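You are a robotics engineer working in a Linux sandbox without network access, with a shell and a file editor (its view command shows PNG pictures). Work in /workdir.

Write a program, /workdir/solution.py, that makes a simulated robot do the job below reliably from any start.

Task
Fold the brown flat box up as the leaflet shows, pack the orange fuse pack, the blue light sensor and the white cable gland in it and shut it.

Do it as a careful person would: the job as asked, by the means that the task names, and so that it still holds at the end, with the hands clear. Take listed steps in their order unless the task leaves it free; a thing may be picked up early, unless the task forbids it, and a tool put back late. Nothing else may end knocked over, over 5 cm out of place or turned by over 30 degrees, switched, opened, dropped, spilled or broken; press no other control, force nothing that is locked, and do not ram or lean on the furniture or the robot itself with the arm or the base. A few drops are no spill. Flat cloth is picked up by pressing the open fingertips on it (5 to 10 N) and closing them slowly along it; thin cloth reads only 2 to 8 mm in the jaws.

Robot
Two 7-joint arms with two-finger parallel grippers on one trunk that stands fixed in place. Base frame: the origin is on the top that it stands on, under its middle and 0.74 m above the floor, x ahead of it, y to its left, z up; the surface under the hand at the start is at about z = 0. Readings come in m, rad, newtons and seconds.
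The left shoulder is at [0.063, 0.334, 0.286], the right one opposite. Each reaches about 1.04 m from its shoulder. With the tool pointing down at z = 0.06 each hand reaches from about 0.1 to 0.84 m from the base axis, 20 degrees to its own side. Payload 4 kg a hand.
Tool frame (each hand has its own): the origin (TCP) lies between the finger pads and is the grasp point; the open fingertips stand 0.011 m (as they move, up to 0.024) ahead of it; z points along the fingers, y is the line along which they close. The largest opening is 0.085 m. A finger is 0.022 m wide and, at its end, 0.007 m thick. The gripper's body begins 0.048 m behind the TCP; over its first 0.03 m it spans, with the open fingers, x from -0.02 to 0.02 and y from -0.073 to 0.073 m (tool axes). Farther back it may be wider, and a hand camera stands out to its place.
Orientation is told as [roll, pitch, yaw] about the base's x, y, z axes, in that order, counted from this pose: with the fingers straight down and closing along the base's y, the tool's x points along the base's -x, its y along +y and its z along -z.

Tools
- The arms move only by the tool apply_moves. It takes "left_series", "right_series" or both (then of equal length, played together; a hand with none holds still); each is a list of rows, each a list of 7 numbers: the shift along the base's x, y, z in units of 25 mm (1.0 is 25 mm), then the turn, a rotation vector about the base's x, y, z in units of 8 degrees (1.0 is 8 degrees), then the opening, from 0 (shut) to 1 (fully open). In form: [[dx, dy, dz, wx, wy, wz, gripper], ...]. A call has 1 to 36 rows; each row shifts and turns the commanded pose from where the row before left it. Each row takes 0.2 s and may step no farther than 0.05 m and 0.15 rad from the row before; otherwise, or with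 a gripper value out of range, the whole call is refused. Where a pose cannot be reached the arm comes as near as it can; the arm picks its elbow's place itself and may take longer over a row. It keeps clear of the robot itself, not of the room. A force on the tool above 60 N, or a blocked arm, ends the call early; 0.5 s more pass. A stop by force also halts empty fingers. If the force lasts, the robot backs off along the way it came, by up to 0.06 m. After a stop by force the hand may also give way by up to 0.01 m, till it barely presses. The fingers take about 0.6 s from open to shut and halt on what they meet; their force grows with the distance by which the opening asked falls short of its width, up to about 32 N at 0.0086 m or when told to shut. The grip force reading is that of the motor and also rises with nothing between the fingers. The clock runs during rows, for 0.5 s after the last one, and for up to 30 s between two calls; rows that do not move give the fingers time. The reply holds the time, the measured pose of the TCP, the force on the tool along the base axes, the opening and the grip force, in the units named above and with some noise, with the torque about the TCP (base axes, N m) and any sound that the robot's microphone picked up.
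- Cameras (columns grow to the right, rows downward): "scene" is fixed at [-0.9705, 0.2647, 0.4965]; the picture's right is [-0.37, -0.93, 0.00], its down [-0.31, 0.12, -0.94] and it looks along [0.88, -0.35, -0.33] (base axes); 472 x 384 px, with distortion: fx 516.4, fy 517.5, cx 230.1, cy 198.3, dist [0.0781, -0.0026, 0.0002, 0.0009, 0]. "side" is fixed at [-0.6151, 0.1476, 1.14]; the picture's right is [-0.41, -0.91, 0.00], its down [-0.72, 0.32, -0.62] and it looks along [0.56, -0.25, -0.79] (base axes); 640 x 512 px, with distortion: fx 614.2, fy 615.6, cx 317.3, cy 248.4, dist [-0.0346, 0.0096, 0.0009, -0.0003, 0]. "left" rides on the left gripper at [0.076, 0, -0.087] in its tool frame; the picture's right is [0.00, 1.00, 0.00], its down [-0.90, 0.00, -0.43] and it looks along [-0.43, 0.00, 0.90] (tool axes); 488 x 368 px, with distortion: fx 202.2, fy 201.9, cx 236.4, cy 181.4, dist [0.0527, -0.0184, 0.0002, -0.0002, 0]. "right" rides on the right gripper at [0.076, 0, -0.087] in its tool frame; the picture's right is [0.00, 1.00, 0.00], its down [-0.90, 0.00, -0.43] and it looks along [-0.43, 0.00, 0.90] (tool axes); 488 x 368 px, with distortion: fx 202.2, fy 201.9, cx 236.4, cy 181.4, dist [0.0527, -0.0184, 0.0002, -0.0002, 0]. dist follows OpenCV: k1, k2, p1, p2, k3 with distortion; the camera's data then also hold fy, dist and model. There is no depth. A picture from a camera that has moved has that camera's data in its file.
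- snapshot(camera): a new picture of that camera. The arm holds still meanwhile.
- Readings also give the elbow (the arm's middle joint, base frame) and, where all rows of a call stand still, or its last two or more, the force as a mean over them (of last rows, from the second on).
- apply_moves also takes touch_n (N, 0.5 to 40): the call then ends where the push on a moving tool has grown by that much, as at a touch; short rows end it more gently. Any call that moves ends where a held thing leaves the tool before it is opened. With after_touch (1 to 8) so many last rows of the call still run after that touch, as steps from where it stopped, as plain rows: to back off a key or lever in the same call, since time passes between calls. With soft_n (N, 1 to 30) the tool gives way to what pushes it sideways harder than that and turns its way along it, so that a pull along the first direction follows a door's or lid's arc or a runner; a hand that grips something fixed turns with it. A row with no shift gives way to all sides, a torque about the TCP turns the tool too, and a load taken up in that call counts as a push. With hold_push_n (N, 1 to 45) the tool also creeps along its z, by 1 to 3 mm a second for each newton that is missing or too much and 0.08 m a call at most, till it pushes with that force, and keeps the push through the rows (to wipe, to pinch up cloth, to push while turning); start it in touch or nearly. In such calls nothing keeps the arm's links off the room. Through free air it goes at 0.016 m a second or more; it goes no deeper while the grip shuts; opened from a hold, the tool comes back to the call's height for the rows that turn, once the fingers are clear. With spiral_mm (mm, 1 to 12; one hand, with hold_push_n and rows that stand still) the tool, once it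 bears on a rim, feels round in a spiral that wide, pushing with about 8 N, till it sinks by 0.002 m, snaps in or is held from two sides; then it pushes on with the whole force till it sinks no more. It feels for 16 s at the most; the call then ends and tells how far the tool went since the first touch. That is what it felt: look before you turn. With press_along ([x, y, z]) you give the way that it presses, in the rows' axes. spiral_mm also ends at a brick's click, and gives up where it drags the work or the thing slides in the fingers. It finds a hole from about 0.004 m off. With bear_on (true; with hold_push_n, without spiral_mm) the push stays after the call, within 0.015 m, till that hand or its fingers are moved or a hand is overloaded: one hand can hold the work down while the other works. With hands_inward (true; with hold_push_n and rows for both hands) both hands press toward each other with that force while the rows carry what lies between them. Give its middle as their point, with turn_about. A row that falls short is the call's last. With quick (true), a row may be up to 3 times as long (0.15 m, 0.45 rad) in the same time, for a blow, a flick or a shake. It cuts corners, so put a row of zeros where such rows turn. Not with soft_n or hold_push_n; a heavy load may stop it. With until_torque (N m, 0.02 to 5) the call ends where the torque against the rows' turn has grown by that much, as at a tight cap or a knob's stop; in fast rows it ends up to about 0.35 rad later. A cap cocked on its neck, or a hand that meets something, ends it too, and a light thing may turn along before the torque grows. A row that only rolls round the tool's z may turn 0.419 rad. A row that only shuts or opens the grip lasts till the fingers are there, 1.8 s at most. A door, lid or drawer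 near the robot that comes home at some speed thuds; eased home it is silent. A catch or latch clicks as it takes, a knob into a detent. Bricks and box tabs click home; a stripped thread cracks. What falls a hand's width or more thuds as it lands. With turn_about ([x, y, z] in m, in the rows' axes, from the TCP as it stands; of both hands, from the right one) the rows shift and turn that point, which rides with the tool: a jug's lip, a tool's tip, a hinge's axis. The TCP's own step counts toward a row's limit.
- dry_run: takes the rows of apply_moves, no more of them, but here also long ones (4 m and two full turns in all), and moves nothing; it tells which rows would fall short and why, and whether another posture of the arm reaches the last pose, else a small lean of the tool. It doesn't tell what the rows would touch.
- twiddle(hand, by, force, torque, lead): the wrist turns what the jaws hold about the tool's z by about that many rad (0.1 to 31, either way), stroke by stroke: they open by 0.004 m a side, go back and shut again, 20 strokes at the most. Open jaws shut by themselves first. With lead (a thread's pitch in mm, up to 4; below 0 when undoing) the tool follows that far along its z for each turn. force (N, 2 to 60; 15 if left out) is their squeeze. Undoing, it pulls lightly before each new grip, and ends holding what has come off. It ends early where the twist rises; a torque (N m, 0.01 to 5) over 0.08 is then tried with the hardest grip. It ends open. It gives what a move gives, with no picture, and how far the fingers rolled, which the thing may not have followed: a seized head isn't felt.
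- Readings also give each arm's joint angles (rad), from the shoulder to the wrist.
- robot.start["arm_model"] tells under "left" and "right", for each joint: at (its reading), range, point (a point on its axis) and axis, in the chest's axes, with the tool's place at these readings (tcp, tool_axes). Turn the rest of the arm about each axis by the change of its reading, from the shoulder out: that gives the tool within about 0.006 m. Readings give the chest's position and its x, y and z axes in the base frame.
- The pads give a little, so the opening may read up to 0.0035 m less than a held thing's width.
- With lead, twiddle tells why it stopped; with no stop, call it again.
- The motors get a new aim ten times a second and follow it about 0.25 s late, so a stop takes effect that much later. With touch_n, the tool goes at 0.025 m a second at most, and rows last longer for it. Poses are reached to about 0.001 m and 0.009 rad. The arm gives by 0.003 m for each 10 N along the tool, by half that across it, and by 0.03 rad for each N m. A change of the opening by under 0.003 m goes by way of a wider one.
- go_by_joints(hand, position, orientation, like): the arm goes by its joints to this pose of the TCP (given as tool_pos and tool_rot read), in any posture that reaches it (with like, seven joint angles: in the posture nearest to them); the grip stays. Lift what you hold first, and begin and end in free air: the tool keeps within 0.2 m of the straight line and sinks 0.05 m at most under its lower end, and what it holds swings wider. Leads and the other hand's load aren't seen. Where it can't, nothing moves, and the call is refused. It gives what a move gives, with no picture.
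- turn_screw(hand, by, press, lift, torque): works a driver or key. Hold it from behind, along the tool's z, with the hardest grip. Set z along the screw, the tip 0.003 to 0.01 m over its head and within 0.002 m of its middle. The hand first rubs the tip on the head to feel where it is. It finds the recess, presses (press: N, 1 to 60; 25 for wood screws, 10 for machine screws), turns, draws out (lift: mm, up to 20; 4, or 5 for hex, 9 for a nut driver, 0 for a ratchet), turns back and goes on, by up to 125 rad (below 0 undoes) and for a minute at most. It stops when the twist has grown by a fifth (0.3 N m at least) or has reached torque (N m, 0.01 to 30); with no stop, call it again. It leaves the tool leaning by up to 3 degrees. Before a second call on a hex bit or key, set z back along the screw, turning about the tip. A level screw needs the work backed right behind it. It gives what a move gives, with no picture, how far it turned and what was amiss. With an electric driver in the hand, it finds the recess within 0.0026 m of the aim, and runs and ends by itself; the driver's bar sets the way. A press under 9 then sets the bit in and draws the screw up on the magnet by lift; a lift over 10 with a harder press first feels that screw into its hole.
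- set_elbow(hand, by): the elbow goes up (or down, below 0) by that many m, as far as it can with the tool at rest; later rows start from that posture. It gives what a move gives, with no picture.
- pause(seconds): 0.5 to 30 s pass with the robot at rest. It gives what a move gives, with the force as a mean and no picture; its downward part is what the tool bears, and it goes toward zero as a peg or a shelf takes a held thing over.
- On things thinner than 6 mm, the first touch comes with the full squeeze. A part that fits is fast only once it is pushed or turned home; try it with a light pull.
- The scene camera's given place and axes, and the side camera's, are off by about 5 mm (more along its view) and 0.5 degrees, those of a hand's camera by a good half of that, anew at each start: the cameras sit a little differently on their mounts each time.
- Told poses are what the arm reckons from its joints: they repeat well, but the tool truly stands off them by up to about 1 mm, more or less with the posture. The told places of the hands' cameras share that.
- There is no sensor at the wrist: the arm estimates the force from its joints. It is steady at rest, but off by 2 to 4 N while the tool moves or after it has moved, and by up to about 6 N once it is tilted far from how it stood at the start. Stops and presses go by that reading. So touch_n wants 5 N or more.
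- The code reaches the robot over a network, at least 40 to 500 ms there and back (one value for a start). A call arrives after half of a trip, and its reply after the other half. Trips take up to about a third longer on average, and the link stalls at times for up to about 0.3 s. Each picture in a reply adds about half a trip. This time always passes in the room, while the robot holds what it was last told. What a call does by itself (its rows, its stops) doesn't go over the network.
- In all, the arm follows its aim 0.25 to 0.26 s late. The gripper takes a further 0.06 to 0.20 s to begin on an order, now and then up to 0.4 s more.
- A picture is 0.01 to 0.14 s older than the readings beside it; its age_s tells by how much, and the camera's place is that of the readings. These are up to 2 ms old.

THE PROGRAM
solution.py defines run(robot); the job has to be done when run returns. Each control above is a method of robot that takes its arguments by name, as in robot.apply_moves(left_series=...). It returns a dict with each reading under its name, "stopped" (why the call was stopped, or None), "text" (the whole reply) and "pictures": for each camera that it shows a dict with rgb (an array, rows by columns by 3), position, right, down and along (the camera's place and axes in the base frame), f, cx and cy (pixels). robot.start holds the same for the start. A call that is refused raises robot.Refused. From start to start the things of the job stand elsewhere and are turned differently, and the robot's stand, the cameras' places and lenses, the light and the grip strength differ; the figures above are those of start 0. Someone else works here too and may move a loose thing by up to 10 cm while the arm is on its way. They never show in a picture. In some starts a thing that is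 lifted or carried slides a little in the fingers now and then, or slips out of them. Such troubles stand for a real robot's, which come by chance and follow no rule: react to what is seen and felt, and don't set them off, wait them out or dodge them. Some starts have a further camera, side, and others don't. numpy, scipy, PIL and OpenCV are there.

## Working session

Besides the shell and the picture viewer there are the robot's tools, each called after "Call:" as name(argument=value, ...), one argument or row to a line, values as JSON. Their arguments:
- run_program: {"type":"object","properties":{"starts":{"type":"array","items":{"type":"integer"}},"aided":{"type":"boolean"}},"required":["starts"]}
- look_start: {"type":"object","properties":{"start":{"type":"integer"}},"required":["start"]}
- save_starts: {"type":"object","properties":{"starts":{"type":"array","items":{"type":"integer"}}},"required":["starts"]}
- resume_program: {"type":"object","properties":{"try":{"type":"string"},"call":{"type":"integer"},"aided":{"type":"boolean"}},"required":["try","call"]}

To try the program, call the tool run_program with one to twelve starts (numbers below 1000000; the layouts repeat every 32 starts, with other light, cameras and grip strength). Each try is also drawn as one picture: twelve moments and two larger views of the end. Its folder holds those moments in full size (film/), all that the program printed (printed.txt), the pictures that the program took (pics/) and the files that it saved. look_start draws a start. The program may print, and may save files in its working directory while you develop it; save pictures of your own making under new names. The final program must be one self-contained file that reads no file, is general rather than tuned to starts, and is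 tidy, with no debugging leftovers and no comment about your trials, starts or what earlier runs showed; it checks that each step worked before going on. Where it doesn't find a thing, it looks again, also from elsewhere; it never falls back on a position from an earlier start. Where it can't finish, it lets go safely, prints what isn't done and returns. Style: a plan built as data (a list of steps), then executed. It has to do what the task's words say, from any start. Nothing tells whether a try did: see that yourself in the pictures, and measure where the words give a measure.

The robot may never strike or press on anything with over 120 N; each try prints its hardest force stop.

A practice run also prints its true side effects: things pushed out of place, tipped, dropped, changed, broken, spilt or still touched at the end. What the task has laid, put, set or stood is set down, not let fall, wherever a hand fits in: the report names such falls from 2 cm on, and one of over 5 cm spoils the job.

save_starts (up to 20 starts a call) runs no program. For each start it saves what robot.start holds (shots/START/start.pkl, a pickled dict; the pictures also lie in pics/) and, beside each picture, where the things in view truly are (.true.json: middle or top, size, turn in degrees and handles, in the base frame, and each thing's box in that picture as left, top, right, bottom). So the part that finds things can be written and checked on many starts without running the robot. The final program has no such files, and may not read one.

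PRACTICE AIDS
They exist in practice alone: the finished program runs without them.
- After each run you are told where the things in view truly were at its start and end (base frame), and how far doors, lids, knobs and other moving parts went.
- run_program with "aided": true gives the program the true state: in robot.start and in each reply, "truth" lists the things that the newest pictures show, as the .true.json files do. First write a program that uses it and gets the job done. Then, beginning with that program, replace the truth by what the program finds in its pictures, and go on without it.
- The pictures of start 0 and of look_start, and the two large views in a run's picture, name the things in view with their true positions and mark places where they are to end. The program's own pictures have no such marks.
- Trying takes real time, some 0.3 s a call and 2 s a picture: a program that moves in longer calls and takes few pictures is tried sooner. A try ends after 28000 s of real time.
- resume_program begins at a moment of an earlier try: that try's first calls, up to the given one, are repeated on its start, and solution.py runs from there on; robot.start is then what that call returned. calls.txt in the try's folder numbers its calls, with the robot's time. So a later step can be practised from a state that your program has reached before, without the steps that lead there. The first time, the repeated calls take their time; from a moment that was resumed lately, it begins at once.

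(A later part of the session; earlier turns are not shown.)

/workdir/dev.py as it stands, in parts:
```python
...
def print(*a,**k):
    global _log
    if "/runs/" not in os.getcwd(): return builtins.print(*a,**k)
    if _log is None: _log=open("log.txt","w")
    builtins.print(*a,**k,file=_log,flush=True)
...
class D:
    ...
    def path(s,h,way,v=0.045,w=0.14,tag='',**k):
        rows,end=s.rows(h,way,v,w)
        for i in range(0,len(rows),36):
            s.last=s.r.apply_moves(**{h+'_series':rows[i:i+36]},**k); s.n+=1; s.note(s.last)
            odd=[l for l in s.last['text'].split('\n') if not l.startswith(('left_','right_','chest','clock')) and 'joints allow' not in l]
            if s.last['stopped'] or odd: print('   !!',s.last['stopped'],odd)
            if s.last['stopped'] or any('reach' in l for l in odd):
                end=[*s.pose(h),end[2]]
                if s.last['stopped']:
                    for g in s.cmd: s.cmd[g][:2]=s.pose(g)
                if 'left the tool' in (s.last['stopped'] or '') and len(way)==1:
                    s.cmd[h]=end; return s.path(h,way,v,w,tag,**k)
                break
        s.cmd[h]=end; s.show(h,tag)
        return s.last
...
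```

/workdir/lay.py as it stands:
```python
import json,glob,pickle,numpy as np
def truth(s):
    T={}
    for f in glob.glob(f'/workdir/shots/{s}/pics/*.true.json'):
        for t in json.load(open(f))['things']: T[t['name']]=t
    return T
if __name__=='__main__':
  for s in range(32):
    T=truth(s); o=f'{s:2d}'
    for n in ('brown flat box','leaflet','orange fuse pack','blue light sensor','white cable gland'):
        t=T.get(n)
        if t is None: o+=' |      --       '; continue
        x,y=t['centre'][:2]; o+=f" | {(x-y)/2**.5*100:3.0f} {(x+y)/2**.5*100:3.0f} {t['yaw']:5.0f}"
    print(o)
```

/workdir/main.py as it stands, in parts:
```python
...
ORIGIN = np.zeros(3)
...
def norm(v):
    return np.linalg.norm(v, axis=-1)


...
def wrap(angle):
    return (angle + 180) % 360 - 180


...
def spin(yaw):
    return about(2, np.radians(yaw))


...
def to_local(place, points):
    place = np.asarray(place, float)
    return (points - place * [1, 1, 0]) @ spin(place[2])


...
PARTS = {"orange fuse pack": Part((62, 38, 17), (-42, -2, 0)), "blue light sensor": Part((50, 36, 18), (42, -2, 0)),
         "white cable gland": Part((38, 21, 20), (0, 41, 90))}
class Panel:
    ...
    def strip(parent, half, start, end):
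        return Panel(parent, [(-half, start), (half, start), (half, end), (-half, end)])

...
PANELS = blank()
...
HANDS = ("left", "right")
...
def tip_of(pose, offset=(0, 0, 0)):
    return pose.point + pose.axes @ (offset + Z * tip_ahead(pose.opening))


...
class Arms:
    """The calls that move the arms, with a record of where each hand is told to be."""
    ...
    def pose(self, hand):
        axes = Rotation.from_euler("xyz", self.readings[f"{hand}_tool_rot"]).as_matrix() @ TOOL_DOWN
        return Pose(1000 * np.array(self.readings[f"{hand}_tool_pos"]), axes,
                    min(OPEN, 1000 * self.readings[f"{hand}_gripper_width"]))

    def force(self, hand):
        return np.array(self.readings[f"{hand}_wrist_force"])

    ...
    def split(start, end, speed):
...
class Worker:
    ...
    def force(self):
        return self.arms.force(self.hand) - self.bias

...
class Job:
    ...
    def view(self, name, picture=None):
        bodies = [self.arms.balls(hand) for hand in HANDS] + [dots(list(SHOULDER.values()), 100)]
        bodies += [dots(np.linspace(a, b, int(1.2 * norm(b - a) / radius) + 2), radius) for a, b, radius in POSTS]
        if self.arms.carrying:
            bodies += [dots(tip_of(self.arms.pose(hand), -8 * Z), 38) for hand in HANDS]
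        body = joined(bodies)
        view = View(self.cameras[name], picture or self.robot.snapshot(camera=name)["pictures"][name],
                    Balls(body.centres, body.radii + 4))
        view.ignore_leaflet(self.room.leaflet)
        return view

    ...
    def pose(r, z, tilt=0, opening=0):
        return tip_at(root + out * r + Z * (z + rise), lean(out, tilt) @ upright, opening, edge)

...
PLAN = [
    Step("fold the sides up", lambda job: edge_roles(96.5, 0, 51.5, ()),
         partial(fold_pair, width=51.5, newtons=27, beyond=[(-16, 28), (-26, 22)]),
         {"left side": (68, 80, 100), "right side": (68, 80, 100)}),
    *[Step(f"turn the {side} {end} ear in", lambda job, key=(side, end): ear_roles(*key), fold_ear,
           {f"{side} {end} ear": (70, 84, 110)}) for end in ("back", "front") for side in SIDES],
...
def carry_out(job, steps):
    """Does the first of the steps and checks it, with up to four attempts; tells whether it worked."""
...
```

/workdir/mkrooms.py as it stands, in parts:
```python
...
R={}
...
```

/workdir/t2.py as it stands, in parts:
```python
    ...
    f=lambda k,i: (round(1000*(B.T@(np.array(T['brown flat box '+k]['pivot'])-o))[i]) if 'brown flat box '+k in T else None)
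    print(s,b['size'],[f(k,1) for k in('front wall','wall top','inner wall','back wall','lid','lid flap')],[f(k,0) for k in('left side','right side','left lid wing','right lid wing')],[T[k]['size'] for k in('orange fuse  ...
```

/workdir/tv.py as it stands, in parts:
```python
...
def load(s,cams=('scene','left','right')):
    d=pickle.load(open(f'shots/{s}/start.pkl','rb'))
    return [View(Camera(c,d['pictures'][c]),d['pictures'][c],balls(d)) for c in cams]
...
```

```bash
         {"front wall": (82, 90, 100), "wall top": (75, 90, 105), "inner wall": (75, 90, 105)}),
    Step("fold the lid's wings", lambda job: edge_roles(92.2, 215, 43.8, frozen(TRAY)),
         partial(fold_pair, width=43.8, newtons=25, beyond=[(-16, 28), (-26, 20), (-35, 9)]),
         {"left wing": (86, 96, 125), "right wing": (86, 96, 125)}),
    Step("fold the lid's flap", lambda job: flap_roles(), fold_flap, {"flap": (52, 63, 85)}),
    Step("fold the back wall up", lambda job: back_wall_roles(), fold_back_wall, {"back wall": (25, 37, 70)}),
    *[Step(f"pack the {name}", partial(packing_roles, name=name), partial(pack, name=name)) for name in PARTS],
    Step("shut the lid", lambda job: shutting_roles(), shut_lid,
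         {"back wall": (82, 90, 100), "lid": (84, 92, 100), "flap": (60, 85, 100)}),
]


def carry_out(job, steps):
    """Does the first of the steps and checks it, with up to four attempts; tells whether it worked."""
    step = steps[0]
    for attempt in range(4):
        try:
            demands = [coming.demand(job) for coming in steps[:6]]
            job.settle(demands)
            step.act(job, demands[0][0])
            if job.check(step.folds):
                return True
            print(f"{step.name}: not yet as it should be")
        except Trouble as trouble:
            print(f"{step.name}: {trouble}")
            job.arms.withdraw()
    return False


def run(robot):
    job, steps = Job(robot), list(PLAN)
    try:
        job.survey()
        while steps and carry_out(job, steps):
            print("done:", steps.pop(0).name)
    except Trouble as trouble:
        print(trouble)
    job.arms.withdraw()
    if steps:
        print("not done:", "; ".join(step.name for step in steps))
E
python3 - <<'E'
p='/workdir/src/4_planner.py'; s=open(p).read()
s=s.replace('''        self.keys, card = keys, dots(card)
''','''        self.keys, self.hands, card = keys, HANDS, dots(card)
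''')
s=s.replace('''        ease = np.minimum((JOINT_HIGH[3] - 0.05 - bend) / 0.25, (bend - 0.3) / 0.5).min(-1)
''','''        ease = np.minimum((JOINT_HIGH[3] - 0.05 - bend) / 0.25, (bend - 0.3) / 0.5).min(-1) * (hand in role.hands)
''')
open(p,'w').write(s)
p='/workdir/src/3_vision.py'; s=open(p).read()
s=s.replace('''        self.leaflet = self.hull(to_world(place, (LEAFLET - [0, 0, 130]) * 1.06 + [0, 0, 130]))
        self.card[self.leaflet] = np.minimum(self.card[self.leaflet], 0)
''','''        self.leaflet = np.zeros_like(self.robot)
        if place is not None:
            self.leaflet = self.hull(to_world(place, (LEAFLET - [0, 0, 130]) * 1.06 + [0, 0, 130]))
        self.card = np.where(self.leaflet, np.minimum(self.brown, 0), self.brown)
''').replace('self.card = np.where(self.robot, 0, brown).astype(np.float32)','self.card = self.brown = np.where(self.robot, 0, brown).astype(np.float32)')
s+='''

class Find(NamedTuple):
    place: np.ndarray
    doubt: float


def find_part(view, name):
    return []
'''
open(p,'w').write(s)
E
./build; cat > fake.py <<'E'
"""kinematic stand-in for the robot: tests the planner on all layouts"""
import sys,time,pickle,traceback
import main; from main import *
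from lay import truth
np.set_printoptions(precision=0,suppress=True,linewidth=200)
ST=np.array([[1,-1],[1,1]])/2**.5
def st(p): return np.r_[ST@p[:2],wrap(p[2])]
def pl(t): return np.array([1000*t['centre'][0],1000*t['centre'][1],t['yaw']])
class Fake:
    class Refused(Exception): pass
    def __init__(s,n):
        s.start=pickle.load(open(f'shots/{n}/start.pkl','rb')); s.q={h:np.array(s.start[h+'_joint angles']) for h in HANDS}
        s.w={h:85. for h in HANDS}; s.cmd={h:links(h,s.q[h])[2:4] for h in HANDS}; s.t=0; s.held=0; s.worst={}; s.job=None
        s.start={**s.start,**s.read()}
    def read(s):
        r={'stopped':None,'text':'','clock':s.t}
        for h in HANDS:
            p,R=s.cmd[h]; r.update({h+'_tool_pos':p/1000,h+'_tool_rot':Rotation.from_matrix(R@TOOL_DOWN).as_euler('xyz'),h+'_gripper_width':max(s.w[h],s.held)/1000,h+'_wrist_force':[0,0,0],h+'_joint angles':s.q[h]})
        return r
    def watch(s,h):
        b=body_balls(h,s.q[h],s.w[h]); o=OTHER[h]
        for k,v in (('joint',100*np.minimum(s.q[h]-JOINT_LOW,JOINT_HIGH-s.q[h]).min()),('room',s.job.room.gap(b)+s.job.room.doubt),('arms',b.gap(body_balls(o,s.q[o],s.w[o])))):
            s.worst[k]=round(min(s.worst.get(k,99),v))
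    def apply_moves(s,**k):
        for h in HANDS:
            for row in k.get(h+'_series',[]):
                assert norm(np.array(row[:3]))<=2 and norm(np.array(row[3:6]))*8<=8.59
                p,R=s.cmd[h]; s.cmd[h]=p+25*np.array(row[:3]),cv2.Rodrigues(np.radians(8*np.array(row[3:6])))[0]@R; s.w[h]=85*row[6]
                for _ in range(2): s.q[h]=follow(h,s.q[h],*s.cmd[h],1)
            s.watch(h)
        s.t+=0.8+0.2*len(next(v for v in k.values() if isinstance(v,list))); return s.read()
    def pause(s,seconds): s.t+=seconds+.3; return s.read()
    def go_by_joints(s,hand,position,orientation,like):
        s.t+=1.5+np.abs(s.q[hand]-like).max(); s.q[hand]=np.array(like); s.cmd[hand]=links(hand,s.q[hand])[2:4]; s.watch(hand); return s.read()
Worker.press=lambda s,n:None
ROOMS=pickle.load(open('rooms.pkl','rb'))
class FJob(Job):
    def view(s,*a): return None
    def look(s,*h): s.robot.t+=.5*len(h)
    def find_again(s,*a): pass
    def survey(s):
        R=ROOMS[s.n]; s.robot.job=s; s.place=R['box']; s.room.leaflet=R['leaflet']; s.room.bench=R['bench']; s.parts=dict(R['parts']); s.room.doubt=12
    def shift_part(s,name,target,boxed=False):
        s.robot.held=PARTS[name].size[1]; a=s.parts[name]; h=super().shift_part(name,target,boxed); s.robot.held=0; s.arms.readings=s.robot.read()
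        if not boxed: s.say('   park',name,st(a),st(s.parts[name]),h); s.count['park']+=1
    def begin(s,roles,path=()):
        w=super().begin(roles,path); c=s.last
        if len(path): s.count['slide']+=1
        s.say('   ', 'slide to '+str(st(path[-1])) if len(path) else 'at '+str(st(s.place)),f'ease {c.ease:.2f}',[(t.hand[0],t.role.styles.index(t.style),round(t.cost,2)) for t in c.trials]); 
        if not len(path): s.count['ease']=round(min(s.count['ease'],c.ease),2)
        return w
    def bring(s,c,*a): s.last=c; super().bring(c,*a)
def trial(n,verbose):
    r=Fake(n); job=FJob(r); job.n=n; job.count=dict(park=0,slide=0,ease=1); job.say=(lambda *a:print(*a,flush=True)) if verbose else lambda *a:None
    main.print=job.say; job.survey(); steps=list(PLAN); t0=time.time()
    while steps:
        job.say(steps[0].name,f't={r.t:.0f} cpu={time.time()-t0:.0f}')
        if not carry_out(job,steps): break
        steps.pop(0)
    print(n,'OK' if not steps else 'FAIL '+steps[0].name,job.count,r.worst,f't={r.t:.0f} cpu={time.time()-t0:.0f}',flush=True)
if __name__=='__main__':
    v=sys.argv[1]=='-v'
    for n in sys.argv[1+v:]:
        try: trial(int(n),v)
        except Exception: print(n,'CRASH',traceback.format_exc())
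E
cat > mkrooms.py <<'E'
import pickle
from main import *
from lay import truth
def pl(t): return np.array([1000*t['centre'][0],1000*t['centre'][1],t['yaw']])
R={}
for s in range(32):
    T=truth(s); d=pickle.load(open(f'shots/{s}/start.pkl','rb'))
    class Rb: start=d
    j=Job(Rb); V=[j.view(c,d['pictures'][c]) for c in d['pictures']]
    box=pl(T['brown flat box']); l=pl(T['leaflet']) if 'leaflet' in T else find_leaflet(V,box)
    for v in V: v.ignore_leaflet(l)
    be=find_bench(V,l,np.vstack([to_world(l,LEAFLET),*SHOULDER.values(),box]))
    R[s]=dict(box=box,leaflet=l,bench=be,parts={n:pl(T[n]) for n in PARTS if n in T})
    print(s,l.round(),(-to_local(be,np.zeros(3))[:2]).round(),be[2].round(1),len(R[s]['parts']))
pickle.dump(R,open('rooms.pkl','wb'))
E
python3 mkrooms.py
```

```text
0 [390.  96. -47.] [269. 109.] -45.5 3
1 [ 585. -146.  -40.] [397.  97.] -44.5 3
2 [411. -49. -38.] [403. 103.] -44.5 3
3 [451. -13. -32.] [301. 113.] -44.5 3
4 [490. -80. -62.] [396. 106.] -45.0 3
5 [328. 309. -89.] [-202.  206.] -90.0 3
6 [ 568. -181.  -55.] [392. 100.] -44.5 3
7 [ 442. -132.  -50.] [407. 108.] -45.0 3
8 [-226. -226. -281.] [-230.   60.] -269.9 2
9 [395. -26. -54.] [300. 107.] -45.0 3
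10 [362. -50. -39.] [400. 101.] -46.0 3
11 [363. -30. -25.] [432. 112.] -45.0 3
12 [504. -78. -39.] [394. 105.] -45.0 3
13 [285.  82. -38.] [194. 106.] -45.5 3
14 [ 510. -116.  -39.] [394. 111.] -45.0 3
15 [468. -79. -35.] [390. 109.] -45.0 3
16 [ 494. -124.  -36.] [400. 100.] -45.0 3
17 [ 543. -109.  -45.] [391. 109.] -45.0 3
18 [532. -89. -43.] [400. 111.] -45.0 3
19 [354.  36. -26.] [302. 120.] -46.0 3
20 [497. -92. -59.] [400. 113.] -45.0 3
21 [-198.  -15.   88.] [-142.  -32.] 89.9 3
22 [-231. -142.   87.] [-210.    7.] 90.2 3
23 [391. -58. -47.] [395. 109.] -45.0 3
24 [ 546. -141.  -56.] [394. 119.] -45.0 3
25 [ 569. -180.  -44.] [433. 117.] -45.0 3
26 [ 568. -107.  -49.] [394. 111.] -45.0 3
27 [ 474. -121.  -49.] [389.  93.] -43.5 3
28 [429. -75. -35.] [395. 102.] -44.0 3
29 [420.  15. -35.] [296. 105.] -44.5 3
30 [313.  29. -51.] [305. 110.] -44.5 3
31 [-186.  -36.   85.] [-169.  -38.] 89.2 3
```

```bash
cd /workdir && export OMP_NUM_THREADS=1 && timeout 550 python3 fake.py -v 14
```

```text
fold the sides up t=0 cpu=0
    at [508. -48.  43.] ease 0.96 [('r', 8, np.float64(0.2)), ('l', 6, np.float64(0.1))]
turn the left back ear in t=56 cpu=0
    slide to [508. -48.  73.] ease 1.00 [('r', 17, np.float64(0.1))]
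    at [508. -48.  73.] ease 1.00 [('l', 4, np.float64(0.16)), ('r', 9, np.float64(0.28))]
turn the right back ear in t=110 cpu=10
    at [508. -48.  73.] ease 1.00 [('r', 60, np.float64(0.08)), ('l', 2, np.float64(0.1))]
turn the left front ear in t=141 cpu=11
    at [508. -48.  73.] ease 1.00 [('l', 8, np.float64(0.11)), ('r', 5, np.float64(0.05))]
turn the right front ear in t=170 cpu=11
    at [508. -48.  73.] ease 0.99 [('l', 22, np.float64(0.24)), ('r', 5, np.float64(0.09))]
crease the front wall t=203 cpu=12
    at [508. -48.  73.] ease 0.37 [('l', 14, np.float64(0.09)), ('r', 9, np.float64(0.25))]
roll the inner wall in and lock its tabs t=261 cpu=13
    at [508. -48.  73.] ease 1.00 [('l', 12, np.float64(0.21)), ('r', 5, np.float64(0.04))]
fold the lid's wings t=313 cpu=14
   park blue light sensor [ 772. -110.  -83.] [974.  82. -83.] right
    slide to [ 656. -112.    3.] ease 1.00 [('r', 25, np.float64(0.03))]
    at [ 656. -112.    3.] ease 0.86 [('l', 4, np.float64(0.24)), ('r', 9, np.float64(0.18))]
fold the lid's flap t=409 cpu=24
    at [ 656. -112.    3.] ease 0.99 [('r', 97, np.float64(0.14)), ('l', 2, np.float64(0.17))]
fold the back wall up t=455 cpu=26
    at [ 656. -112.    3.] ease 1.00 [('r', 5, np.float64(0.11))]
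pack the orange fuse pack t=486 cpu=28
pack the blue light sensor t=508 cpu=30
pack the white cable gland t=530 cpu=31
shut the lid t=553 cpu=32
    slide to [529. -27.  13.] ease 1.00 [('r', 15, np.float64(0.01))]
    at [529. -27.  13.] ease 1.00 [('l', 5, np.float64(0.08)), ('r', 0, np.float64(0.02))]
14 OK {'park': 1, 'slide': 3, 'ease': np.float64(0.37)} {'joint': 14, 'room': 28, 'arms': 10} t=616 cpu=36
```

```bash
cd /workdir
cat > devjob.py <<'E'
import sys,os,time,pickle,glob,builtins,traceback,shutil
import main; from main import *
np.set_printoptions(precision=1,suppress=True,linewidth=250)
ST=np.array([[1,-1],[1,1]])/2**.5
def st(p): return np.r_[ST@p[:2],wrap(p[2])].round()
def pl(t): return np.array([1000*t['centre'][0],1000*t['centre'][1],t['yaw']])
def df(a,b): e=a-b; e[2]=wrap(e[2]); return e
ALIAS={'lid flap':'flap','left lid wing':'left wing','right lid wing':'right wing','':'box'}
SHORT={n:''.join(w[0] for w in n.split()) if ' ' in n else n for n in PANELS}
LOG=None
def log(*a):
    global LOG
    if LOG is None: LOG=open('log.txt','w')
    builtins.print(*a,file=LOG,flush=True)
class Tap:
    """passes calls on, logs them, keeps the truth"""
    def __init__(s,r):
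        s.r=r; s.start=r.start; s.Refused=r.Refused; s.n=0; s.T={}; s.fresh=set(); s.job=None; s.was={}; s.note(r.start); s.clock=0
    def note(s,o):
        t=o.get('truth') or []
        if isinstance(t,dict): t=t.get('things',t)
        s.fresh=set()
        for x in t:
            n=x['name'].replace('brown flat box','').strip(); n=ALIAS.get(n,n); s.T[n]=x; s.fresh.add(n)
    def angles(s): return {n:s.T[n]['now'] for n in PANELS if n in s.T and 'now' in s.T[n]}
    def __getattr__(s,name):
        def f(**k):
            s.n+=1
            try: o=getattr(s.r,name)(**k)
            except s.Refused as e: log(f'   #{s.n} {name} REFUSED',e); raise
            s.note(o); j=s.job; s.clock=o.get('clock',s.clock)
            line=f'   #{s.n} t{s.clock:.0f} {name[:5]} '+k.get('camera','')
            box=pl(s.T['box']) if 'box' in s.T else j.place if j.place is not None else ORIGIN
            if name!='snapshot':
                j.arms.readings=o
                for h in HANDS:
                    F=spin(-box[2])@j.arms.force(h)
                    if h+'_series' in k or k.get('hand')==h: line+=f" {h[0]}{to_local(box,tip_of(j.arms.pose(h)))} w{j.arms.pose(h).opening:.0f} F{F.round()}"
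                    elif norm(F)>8: line+=f' ({h[0]}F{F.round()})'
                odd=[l for l in o['text'].split('\n') if not l.startswith(('left_','right_','chest','clock','stops so far')) and 'joints allow' not in l]
                if odd: line+=' !! '+' | '.join(odd)[:230]
            now=s.angles()
            if 'box' in s.T: now.update(X=box[0],Y=box[1],yaw=box[2],tilt=s.T['box']['tilt'])
            for n,a in now.items():
                if abs(a-s.was.get(n,0))>1.5: line+=f' {SHORT.get(n,n)}={a:.0f}'; s.was[n]=a
            log(line); return o
        return f
ROOMS=pickle.load(open('/workdir/rooms.pkl','rb'))
class DevJob(Job):
    cheat=()
    def view(s,name,picture=None):
        n=0 if picture else s.robot.n+1
        picture=picture or s.robot.snapshot(camera=name)['pictures'][name]
        r=s.arms.readings
        s.record.append(dict(call=n,name=name,picture={k:v for k,v in picture.items() if k!='rgb'},readings={k:v for k,v in r.items() if k not in('pictures','truth','text')},
            carrying=s.arms.carrying,truth=dict(s.robot.T),fresh=s.robot.fresh,angles=dict(s.angles),place=s.place,step=s.step,why=sys._getframe(1).f_code.co_name+'<'+sys._getframe(2).f_code.co_name+'<'+sys._getframe(3).f_code.co_name+'<'+sys._getframe(4).f_code.co_name))
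        pickle.dump(s.record,open('views.pkl','wb'))
        return super().view(name,picture)
    def note_furniture(s,views):
        super().note_furniture(views); R=ROOMS[s.layout]
        log('  leaflet err',None if s.room.leaflet is None else df(s.room.leaflet,R['leaflet']),'bench err',None if s.room.bench is None else df(s.room.bench,R['bench']))
        if 'room' in s.cheat: s.room.leaflet,s.room.bench=R['leaflet'],R['bench']
    def note_parts(s,views):
        seen=super().note_parts(views); T=s.robot.T
        for n in PARTS:
            if n in T and n in s.robot.fresh:
                t=pl(T[n])
                if n=='blue light sensor': t=t+s.plug*spin(t[2])@X
                if n in seen: e=df(s.parts[n],t); e[2]=wrap(2*e[2])/2; log('  part',n,'err',e)
                if 'parts' in s.cheat:
                    b=s.parts.get(n,t); s.parts[n]=np.array([*t[:2],b[2]+wrap(2*(t[2]-b[2]))/2]); seen.add(n)
        return seen
    plug=0
    def survey(s):
        super().survey()
        if 'box' in s.robot.T: log('  survey err',df(s.place,pl(s.robot.T['box'])))
        log('  mounts',{n:c.mount for n,c in s.cameras.items()})
        if 'box' in s.cheat: s.place=pl(s.robot.T['box'])
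        if 'parts' in s.cheat: s.parts={**ROOMS[s.layout]['parts'],**s.parts}
    def look(s,*hands):
        try: out=super().look(*hands)
        except Trouble as t:
            if 'box' not in s.cheat: raise
            log('  look failed',t); out=[]
        if 'box' in s.robot.T:
            t=pl(s.robot.T['box']); log('  look err',df(s.place,t))
            if 'box' in s.cheat: s.place=t
        return out
    def check(s,folds):
        ok=super().check(folds)
        if s.robot.T:
            if s.cheat and 'side' in s.cameras: s.view('side')
            t=s.robot.angles(); log('  check',ok,{SHORT[n]:(round(float(s.angles[n])),t.get(n)) for n in folds})
            if 'box' in s.cheat:
                s.angles={n:t.get(n,a) for n,a in s.angles.items()}; ok=all(lo<=s.angles[n]<=hi for n,(lo,_,hi) in folds.items())
        else: log('  check',ok,{SHORT[n]:round(float(s.angles[n])) for n in folds})
        return ok
    def bring(s,c,*a):
        log(f'  bring ease {c.ease:.2f} box {st(s.place)}',[(t.hand[0],t.role.styles.index(t.style),round(float(t.cost),2),'z',(t.role.axes[t.role.styles.index(t.style),0,:,2]).round(2).tolist(),'x',(t.role.axes[t.role.styles.index(t.style),0,:,0]).round(1).tolist()) for t in c.trials])
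        super().bring(c,*a)
def go(robot,cheat=('box','parts','room'),resume=None,steps=None):
    shutil.copy('/workdir/main.py','main_copy.py'); os.makedirs('st',exist_ok=True); t0=time.time()
    def say(*a): log('>>',*a); builtins.print(*a)
    main.print=say
    tap=Tap(robot); layout=int(os.getcwd().split('start')[-1].split('_')[0])%32
    if resume:
        S=pickle.load(open(glob.glob(f'/workdir/runs/{resume[0]}*/st/{resume[1]}.pkl')[0],'rb'))
        job=DevJob.__new__(DevJob); job.__dict__.update(S['job']); job.robot=tap; tap.n=resume[1]; tap.T={**S['T'],**tap.T}
        job.arms=Arms.__new__(Arms); job.arms.__dict__.update(S['arms']); job.arms.robot=tap; k=S['k']
    else: job=DevJob(tap); k=0
    tap.job=job; job.cheat=cheat if tap.T else (); job.layout=layout; job.record=[]; job.step='survey'
    try:
        if not resume: job.survey()
        while k<(len(PLAN) if steps is None else steps):
            pickle.dump(dict(job={a:b for a,b in job.__dict__.items() if a not in('robot','arms','record')},arms={a:b for a,b in job.arms.__dict__.items() if a!='robot'},T=tap.T,k=k),open(f'st/{tap.n}.pkl','wb'))
            job.step=PLAN[k].name; log(f'== {k} {job.step} call {tap.n} t{tap.clock:.0f} wall {time.time()-t0:.0f}')
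            if not carry_out(job,PLAN[k:]): say('GAVE UP at',job.step); break
            k+=1
    except Trouble as t: say('TROUBLE',t)
    except Exception: say('CRASH',traceback.format_exc())
    log(f'== end {k} call {tap.n} t{tap.clock:.0f} wall {time.time()-t0:.0f}')
E
cat > solution.py <<'E'
import sys; sys.path.insert(0,'/workdir')
from devjob import go
def run(robot): go(robot)
E
cp main.py /tmp/main_fake.py; export OMP_NUM_THREADS=1; (timeout 3000 python3 fake.py 0 5 21 22 31 13 1 2 3 4 6 7 9 10 11 12 15 16 17 18 19 20 23 24 25 26 27 28 29 30 > fake1.txt 2>&1 &)
```

```text
(no output)
```

Call:
run_program(
  starts=[14,23,1,4],
  aided=true,
)

```text
start 14: the program ran to its end; ended at 774 s after 381 calls; force stops 0; side effects: none; picture: runs/049_start14/film.png
truly, at the start (base frame, m): brown flat box middle [0.325, -0.393, 0.002], turned 43.0 degrees; orange fuse pack middle [0.55, -0.58, 0.009], turned 122.0 degrees; brown flat box inside top [0.323, -0.392, 0.003], turned 43.0 degrees; blue light sensor middle [0.468, -0.624, 0.009], turned -83.0 degrees; white cable gland middle [0.588, -0.413, 0.01], turned -51.0 degrees; leaflet middle [0.51, -0.116, 0.133], turned -39.0 degrees; brown flat box front wall middle [0.397, -0.472, 0.002], turned to -0.0 degrees (shut 90.0, open 0.0); brown flat box wall top middle [0.417, -0.493, 0.002], turned to -0.0 degrees (shut 90.0, open 0.0); brown flat box inner wall middle [0.436, -0.514, 0.002], turned to -0.0 degrees (shut 90.0, open 0.0); brown flat box right front ear middle [0.487, -0.39, 0.002], turned to -0.0 degrees (shut 90.0, open 0.0); brown flat box right side middle [0.414, -0.31, 0.002], turned to 0.0 degrees (shut 90.0, open 0.0); brown flat box left front ear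 middle [0.308, -0.555, 0.002], turned to -0.0 degrees (shut 90.0, open 0.0); brown flat box right back ear middle [0.342, -0.232, 0.002], turned to 0.0 degrees (shut 90.0, open 0.0); brown flat box right lid wing middle [0.262, -0.161, 0.002], turned to 0.0 degrees (shut 90.0, open 0.0); brown flat box left side middle [0.235, -0.476, 0.002], turned to 0.0 degrees (shut 90.0, open 0.0); brown flat box back wall middle [0.252, -0.315, 0.002], turned to -0.0 degrees (shut 90.0, open 0.0)
truly, at the end (base frame, m): brown flat box middle [0.423, -0.363, 0.002], turned 30.0 degrees; brown flat box wall top middle [0.462, -0.431, 0.053], turned to 89.9 degrees (shut 90.0, open 0.0); brown flat box front wall middle [0.464, -0.434, 0.027], turned to 89.4 degrees (shut 90.0, open 0.0); brown flat box inner wall middle [0.46, -0.428, 0.027], turned to 89.3 degrees (shut 90.0, open 0.0); brown flat box lid middle [0.419, -0.357, 0.049], turned to 94.7 degrees (shut 90.0, open 0.0); brown flat box back wall middle [0.382, -0.292, 0.027], turned to 87.7 degrees (shut 90.0, open 0.0); brown flat box left lid wing middle [0.343, -0.404, 0.03], turned to 99.0 degrees (shut 90.0, open 0.0); brown flat box right side middle [0.507, -0.315, 0.027], turned to 89.7 degrees (shut 90.0, open 0.0); brown flat box left side middle [0.339, -0.412, 0.027], turned to 89.7 degrees (shut 90.0, open 0.0); leaflet middle [0.51, -0.116, 0.133], turned -39.0 degrees
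truly, parts that move: brown flat box front wall turns from 90 (shut) to 0 (open) degrees: -0 at the start, -0 to 93.2 on the way, 89.4 at the end; brown flat box wall top turns from 90 (shut) to 0 (open) degrees: -0 at the start, -0 to 105.7 on the way, 89.9 at the end; brown flat box inner wall turns from 90 (shut) to 0 (open) degrees: -0 at the start, -0 to 108.2 on the way, 89.3 at the end; brown flat box right front ear turns from 90 (shut) to 0 (open) degrees: -0 at the start, -1.4 to 146.5 on the way, 89.6 at the end; brown flat box right side turns from 90 (shut) to 0 (open) degrees: 0 at the start, 0 to 135.4 on the way, 89.7 at the end; brown flat box left front ear turns from 90 (shut) to 0 (open) degrees: -0 at the start, -2.4 to 145.4 on the way, 89.6 at the end; brown flat box right back ear turns from 90 (shut) to 0 (open) degrees: 0 at the start, -1.4 to 146.1 on the way, 89.5 at the end; brown flat box right lid wing turns from 90 (shut) to 0 (open) degrees: 0 at the start, -0.1 to 167.7 on the way, 98 at the end

start 23: the program ran to its end; ended at 884 s after 403 calls; force stops 0; side effects: none; picture: runs/049_start23/film.png
truly, at the start (base frame, m): brown flat box middle [0.32, -0.384, 0.002], turned 59.0 degrees; orange fuse pack middle [0.468, -0.654, 0.009], turned 29.0 degrees; brown flat box inside top [0.319, -0.383, 0.003], turned 59.0 degrees; blue light sensor middle [0.322, -0.586, 0.009], turned 59.0 degrees; white cable gland middle [0.552, -0.447, 0.01], turned -48.0 degrees; leaflet middle [0.391, -0.058, 0.133], turned -47.0 degrees; brown flat box right back ear middle [0.293, -0.224, 0.002], turned to 0.0 degrees (shut 90.0, open 0.0); brown flat box left front ear middle [0.348, -0.544, 0.002], turned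 to -0.0 degrees (shut 90.0, open 0.0); brown flat box right lid wing middle [0.197, -0.178, 0.002], turned to 0.0 degrees (shut 90.0, open 0.0); brown flat box right side middle [0.384, -0.28, 0.002], turned to 0.0 degrees (shut 90.0, open 0.0); brown flat box inner wall middle [0.46, -0.47, 0.002], turned to -0.0 degrees (shut 90.0, open 0.0); brown flat box wall top middle [0.436, -0.455, 0.002], turned to -0.0 degrees (shut 90.0, open 0.0); brown flat box front wall middle [0.411, -0.44, 0.002], turned to -0.0 degrees (shut 90.0, open 0.0); brown flat box left side middle [0.256, -0.488, 0.002], turned to 0.0 degrees (shut 90.0, open 0.0); brown flat box right front ear middle [0.475, -0.336, 0.002], turned to -0.0 degrees (shut 90.0, open 0.0); brown flat box back wall middle [0.228, -0.328, 0.002], turned to -0.0 degrees (shut 90.0, open 0.0)
truly, at the end (base frame, m): brown flat box middle [0.377, -0.37, 0.002], turned 44.0 degrees; brown flat box wall top middle [0.432, -0.427, 0.053], turned to 90.5 degrees (shut 90.0, open 0.0); brown flat box front wall middle [0.434, -0.429, 0.027], turned to 89.4 degrees (shut 90.0, open 0.0); brown flat box inner wall middle [0.429, -0.424, 0.027], turned to 88.8 degrees (shut 90.0, open 0.0); brown flat box lid middle [0.373, -0.365, 0.049], turned to 94.5 degrees (shut 90.0, open 0.0); brown flat box back wall middle [0.32, -0.311, 0.027], turned to 88.0 degrees (shut 90.0, open 0.0); brown flat box right front ear middle [0.48, -0.38, 0.027], turned to 89.6 degrees (shut 90.0, open 0.0); brown flat box right back ear middle [0.372, -0.266, 0.027], turned to 89.5 degrees (shut 90.0, open 0.0); brown flat box right lid wing middle [0.438, -0.305, 0.03], turned to 99.0 degrees (shut 90.0, open 0.0); brown flat box left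 side middle [0.308, -0.437, 0.027], turned to 89.6 degrees (shut 90.0, open 0.0); brown flat box right side middle [0.447, -0.303, 0.027], turned to 89.6 degrees (shut 90.0, open 0.0); leaflet middle [0.391, -0.058, 0.133], turned -47.0 degrees
truly, parts that move: brown flat box right back ear turns from 90 (shut) to 0 (open) degrees: 0 at the start, -2.3 to 146 on the way, 89.5 at the end; brown flat box left front ear turns from 90 (shut) to 0 (open) degrees: -0 at the start, -0.4 to 146.7 on the way, 89.6 at the end; brown flat box right lid wing turns from 90 (shut) to 0 (open) degrees: 0 at the start, -0.1 to 169.1 on the way, 99 at the end; brown flat box right side turns from 90 (shut) to 0 (open) degrees: 0 at the start, 0 to 136.1 on the way, 89.6 at the end; brown flat box inner wall turns from 90 (shut) to 0 (open) degrees: -0 at the start, -0 to 108.9 on the way, 88.8 at the end; brown flat box wall top turns from 90 (shut) to 0 (open) degrees: -0 at the start, -0 to 116.7 on the way, 90.5 at the end; brown flat box front wall turns from 90 (shut) to 0 (open) degrees: -0 at the start, -0 to 93.8 on the way, 89.4 at the end; brown flat box left side turns from 90 (shut) to 0 (open) degrees: 0 at the start, 0 to 134.6 on the way, 89.6 at the end
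fold the sides up: stopped in row 8 (right hand): the held thing left the tool; the commanded pose is now the measured one

start 1: the program ran to its end; ended at 568 s after 297 calls; force stops 0; side effects: none; picture: runs/049_start1/film.png
truly, at the start (base frame, m): brown flat box middle [0.217, -0.406, 0.002], turned 42.0 degrees; orange fuse pack middle [0.401, -0.614, 0.009], turned 144.0 degrees; brown flat box inside top [0.216, -0.404, 0.003], turned 42.0 degrees; blue light sensor middle [0.43, -0.51, 0.009], turned -157.0 degrees; white cable gland middle [0.586, -0.514, 0.01], turned -26.0 degrees; leaflet middle [0.585, -0.146, 0.133], turned -40.0 degrees; brown flat box right front ear middle [0.38, -0.404, 0.002], turned to -0.0 degrees (shut 90.0, open 0.0); brown flat box inner wall middle [0.327, -0.528, 0.002], turned to -0.0 degrees (shut 90.0, open 0.0); brown flat box wall top middle [0.308, -0.507, 0.002], turned to -0.0 degrees (shut 90.0, open 0.0); brown flat box front wall middle [0.289, -0.486, 0.002], turned to -0.0 degrees (shut 90.0, open 0.0); brown flat box right lid wing middle [0.159, -0.173, 0.002], turned to 0.0 degrees (shut 90.0, open 0.0); brown flat box right back ear middle [0.237, -0.245, 0.002], turned to 0.0 degrees (shut 90.0, open 0.0); brown flat box right side middle [0.308, -0.324, 0.002], turned to 0.0 degrees (shut 90.0, open 0.0); brown flat box left front ear middle [0.198, -0.567, 0.002], turned to -0.0 degrees (shut 90.0, open 0.0); brown flat box left side middle [0.126, -0.487, 0.002], turned to -0.0 degrees (shut 90.0, open 0.0); brown flat box back wall middle [0.146, -0.326, 0.002], turned to -0.0 degrees (shut 90.0, open 0.0)
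truly, at the end (base frame, m): brown flat box middle [0.235, -0.416, 0.002], turned 46.0 degrees; orange fuse pack middle [0.582, -0.802, 0.009], turned 144.0 degrees; brown flat box inside top [0.234, -0.415, 0.003], turned 46.0 degrees; blue light sensor middle [0.722, -0.492, 0.009], turned -157.0 degrees; white cable gland middle [0.586, -0.514, 0.01], turned -26.0 degrees; brown flat box inner wall middle [0.297, -0.476, 0.059], turned to 41.0 degrees (shut 90.0, open 0.0); brown flat box wall top middle [0.314, -0.493, 0.046], turned to 61.0 degrees (shut 90.0, open 0.0); brown flat box front wall middle [0.304, -0.484, 0.022], turned to 53.8 degrees (shut 90.0, open 0.0); brown flat box right front ear middle [0.344, -0.421, 0.032], turned to 85.1 degrees (shut 90.0, open 0.0); brown flat box right back ear middle [0.228, -0.307, 0.032], turned to 83.1 degrees (shut 90.0, open 0.0); brown flat box left front ear middle [0.239, -0.524, 0.033], turned to 90.3 degrees (shut 90.0, open 0.0); brown flat box right side middle [0.306, -0.344, 0.027], turned to 79.0 degrees (shut 90.0, open 0.0); brown flat box left back ear middle [0.124, -0.412, 0.033], turned to 81.4 degrees (shut 90.0, open 0.0); brown flat box back wall middle [0.158, -0.342, 0.002], turned to -0.0 degrees (shut 90.0, open 0.0); brown flat box left side middle [0.164, -0.49, 0.027], turned to 77.1 degrees (shut 90.0, open 0.0); brown flat box lid middle [0.085, -0.27, 0.002], turned to 0.0 degrees (shut 90.0, open 0.0)
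truly, parts that move: brown flat box right front ear turns from 90 (shut) to 0 (open) degrees: -0 at the start, -1.3 to 146.2 on the way, 85.1 at the end; brown flat box inner wall turns from 90 (shut) to 0 (open) degrees: -0 at the start, -1.2 to 75.1 on the way, 41 at the end; brown flat box wall top turns from 90 (shut) to 0 (open) degrees: -0 at the start, -0 to 115.7 on the way, 61 at the end; brown flat box front wall turns from 90 (shut) to 0 (open) degrees: -0 at the start, -0.1 to 94.4 on the way, 53.8 at the end; brown flat box right lid wing turns from 90 (shut) to 0 (open) degrees: 0 at the start, 0 to 0.4 on the way, 0.4 at the end; brown flat box right back ear turns from 90 (shut) to 0 (open) degrees: 0 at the start, -1.4 to 145.1 on the way, 83.1 at the end; brown flat box right side turns from 90 (shut) to 0 (open) degrees: 0 at the start, 0 to 135.4 on the way, 79 at the end; brown flat box left front ear turns from 90 (shut) to 0 (open) degrees: -0 at the start, -0 to 155 on the way, 90.3 at the end
crease the front wall: not yet as it should be
roll the inner wall in and lock its tabs: the inner wall jams
roll the inner wall in and lock its tabs: the inner wall jams
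roll the inner wall in and lock its tabs: the inner wall jams
roll the inner wall in and lock its tabs: the inner wall jams
GAVE UP at roll the inner wall in and lock its tabs

start 4: the program ran to its end; ended at 1041 s after 516 calls; force stops 1, the hardest at 60 N; side effects: none; picture: runs/049_start4/film.png
truly, at the start (base frame, m): brown flat box middle [0.288, -0.399, 0.002], turned 79.0 degrees; orange fuse pack middle [0.414, -0.663, 0.009], turned 160.0 degrees; brown flat box inside top [0.287, -0.399, 0.003], turned 79.0 degrees; blue light sensor middle [0.535, -0.418, 0.009], turned 75.0 degrees; white cable gland middle [0.476, -0.554, 0.01], turned 7.0 degrees; leaflet middle [0.49, -0.08, 0.133], turned -62.0 degrees; brown flat box left front ear middle [0.37, -0.54, 0.002], turned to -0.0 degrees (shut 90.0, open 0.0); brown flat box wall top middle [0.422, -0.426, 0.002], turned to -0.0 degrees (shut 90.0, open 0.0); brown flat box front wall middle [0.394, -0.42, 0.002], turned to -0.0 degrees (shut 90.0, open 0.0); brown flat box inner wall middle [0.45, -0.432, 0.002], turned to -0.0 degrees (shut 90.0, open 0.0); brown flat box left side middle [0.264, -0.519, 0.002], turned to 0.0 degrees (shut 90.0, open 0.0); brown flat box right front ear middle [0.418, -0.301, 0.002], turned to -0.0 degrees (shut 90.0, open 0.0); brown flat box right side middle [0.312, -0.279, 0.002], turned to 0.0 degrees (shut 90.0, open 0.0); brown flat box left back ear middle [0.16, -0.498, 0.002], turned to 0.0 degrees (shut 90.0, open 0.0); brown flat box back wall middle [0.183, -0.378, 0.002], turned to -0.0 degrees (shut 90.0, open 0.0); brown flat box right back ear middle [0.208, -0.258, 0.002], turned to 0.0 degrees (shut 90.0,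 open 0.0)
truly, at the end (base frame, m): brown flat box middle [0.398, -0.373, 0.002], turned 27.0 degrees; brown flat box wall top middle [0.434, -0.442, 0.053], turned to 81.4 degrees (shut 90.0, open 0.0); brown flat box front wall middle [0.436, -0.445, 0.027], turned to 89.5 degrees (shut 90.0, open 0.0); brown flat box lid middle [0.395, -0.366, 0.053], turned to 91.9 degrees (shut 90.0, open 0.0); brown flat box lid flap middle [0.431, -0.435, 0.033], turned to 87.7 degrees (shut 90.0, open 0.0); brown flat box inner wall middle [0.433, -0.439, 0.028], turned to 97.7 degrees (shut 90.0, open 0.0); brown flat box back wall middle [0.36, -0.299, 0.027], turned to 87.5 degrees (shut 90.0, open 0.0); brown flat box right front ear middle [0.494, -0.411, 0.027], turned to 89.6 degrees (shut 90.0, open 0.0); brown flat box right back ear middle [0.423, -0.271, 0.027], turned to 89.4 degrees (shut 90.0, open 0.0); brown flat box right lid wing middle [0.476, -0.328, 0.034], turned to 96.6 degrees (shut 90.0, open 0.0); brown flat box left lid wing middle [0.317, -0.411, 0.034], turned to 97.3 degrees (shut 90.0, open 0.0); brown flat box right side middle [0.484, -0.328, 0.027], turned to 89.4 degrees (shut 90.0, open 0.0); brown flat box left side middle [0.312, -0.417, 0.027], turned to 89.4 degrees (shut 90.0, open 0.0); leaflet middle [0.492, -0.069, 0.133], turned -61.0 degrees
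truly, parts that move: brown flat box left front ear turns from 90 (shut) to 0 (open) degrees: -0 at the start, -4.6 to 145.1 on the way, 89.6 at the end; brown flat box wall top turns from 90 (shut) to 0 (open) degrees: -0 at the start, -0 to 114.5 on the way, 81.4 at the end; brown flat box front wall turns from 90 (shut) to 0 (open) degrees: -0 at the start, -0 to 92.7 on the way, 89.5 at the end; brown flat box inner wall turns from 90 (shut) to 0 (open) degrees: -0 at the start, -0.3 to 111.4 on the way, 97.7 at the end; brown flat box left side turns from 90 (shut) to 0 (open) degrees: 0 at the start, 0 to 137.8 on the way, 89.4 at the end; brown flat box right front ear turns from 90 (shut) to 0 (open) degrees: -0 at the start, -0.3 to 148.4 on the way, 89.6 at the end; brown flat box right side turns from 90 (shut) to 0 (open) degrees: 0 at the start, -0.1 to 134.4 on the way, 89.4 at the end; brown flat box left back ear turns from 90 (shut) to 0 (open) degrees: 0 at the start, -4.7 to 150.7 on the way, 89.4 at the end
roll the inner wall in and lock its tabs: stopped in row 8 (left hand): the force on the tool passed its limit at 60 N (the readings are from after the stop); the commanded pose is now the measured one
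roll the inner wall in and lock its tabs: not yet as it should be
roll the inner wall in and lock its tabs: not yet as it should be
fold the lid's wings: stopped in row 1 (right hand): the held thing left the tool; the commanded pose is now the measured one
fold the lid's wings: stopped in row 8 (right hand): the held thing left the tool; the commanded pose is now the measured one
pack the orange fuse pack: stopped in row 16 (right hand): the held thing left the tool; the commanded pose is now the measured one
shut the lid: not yet as it should be
```

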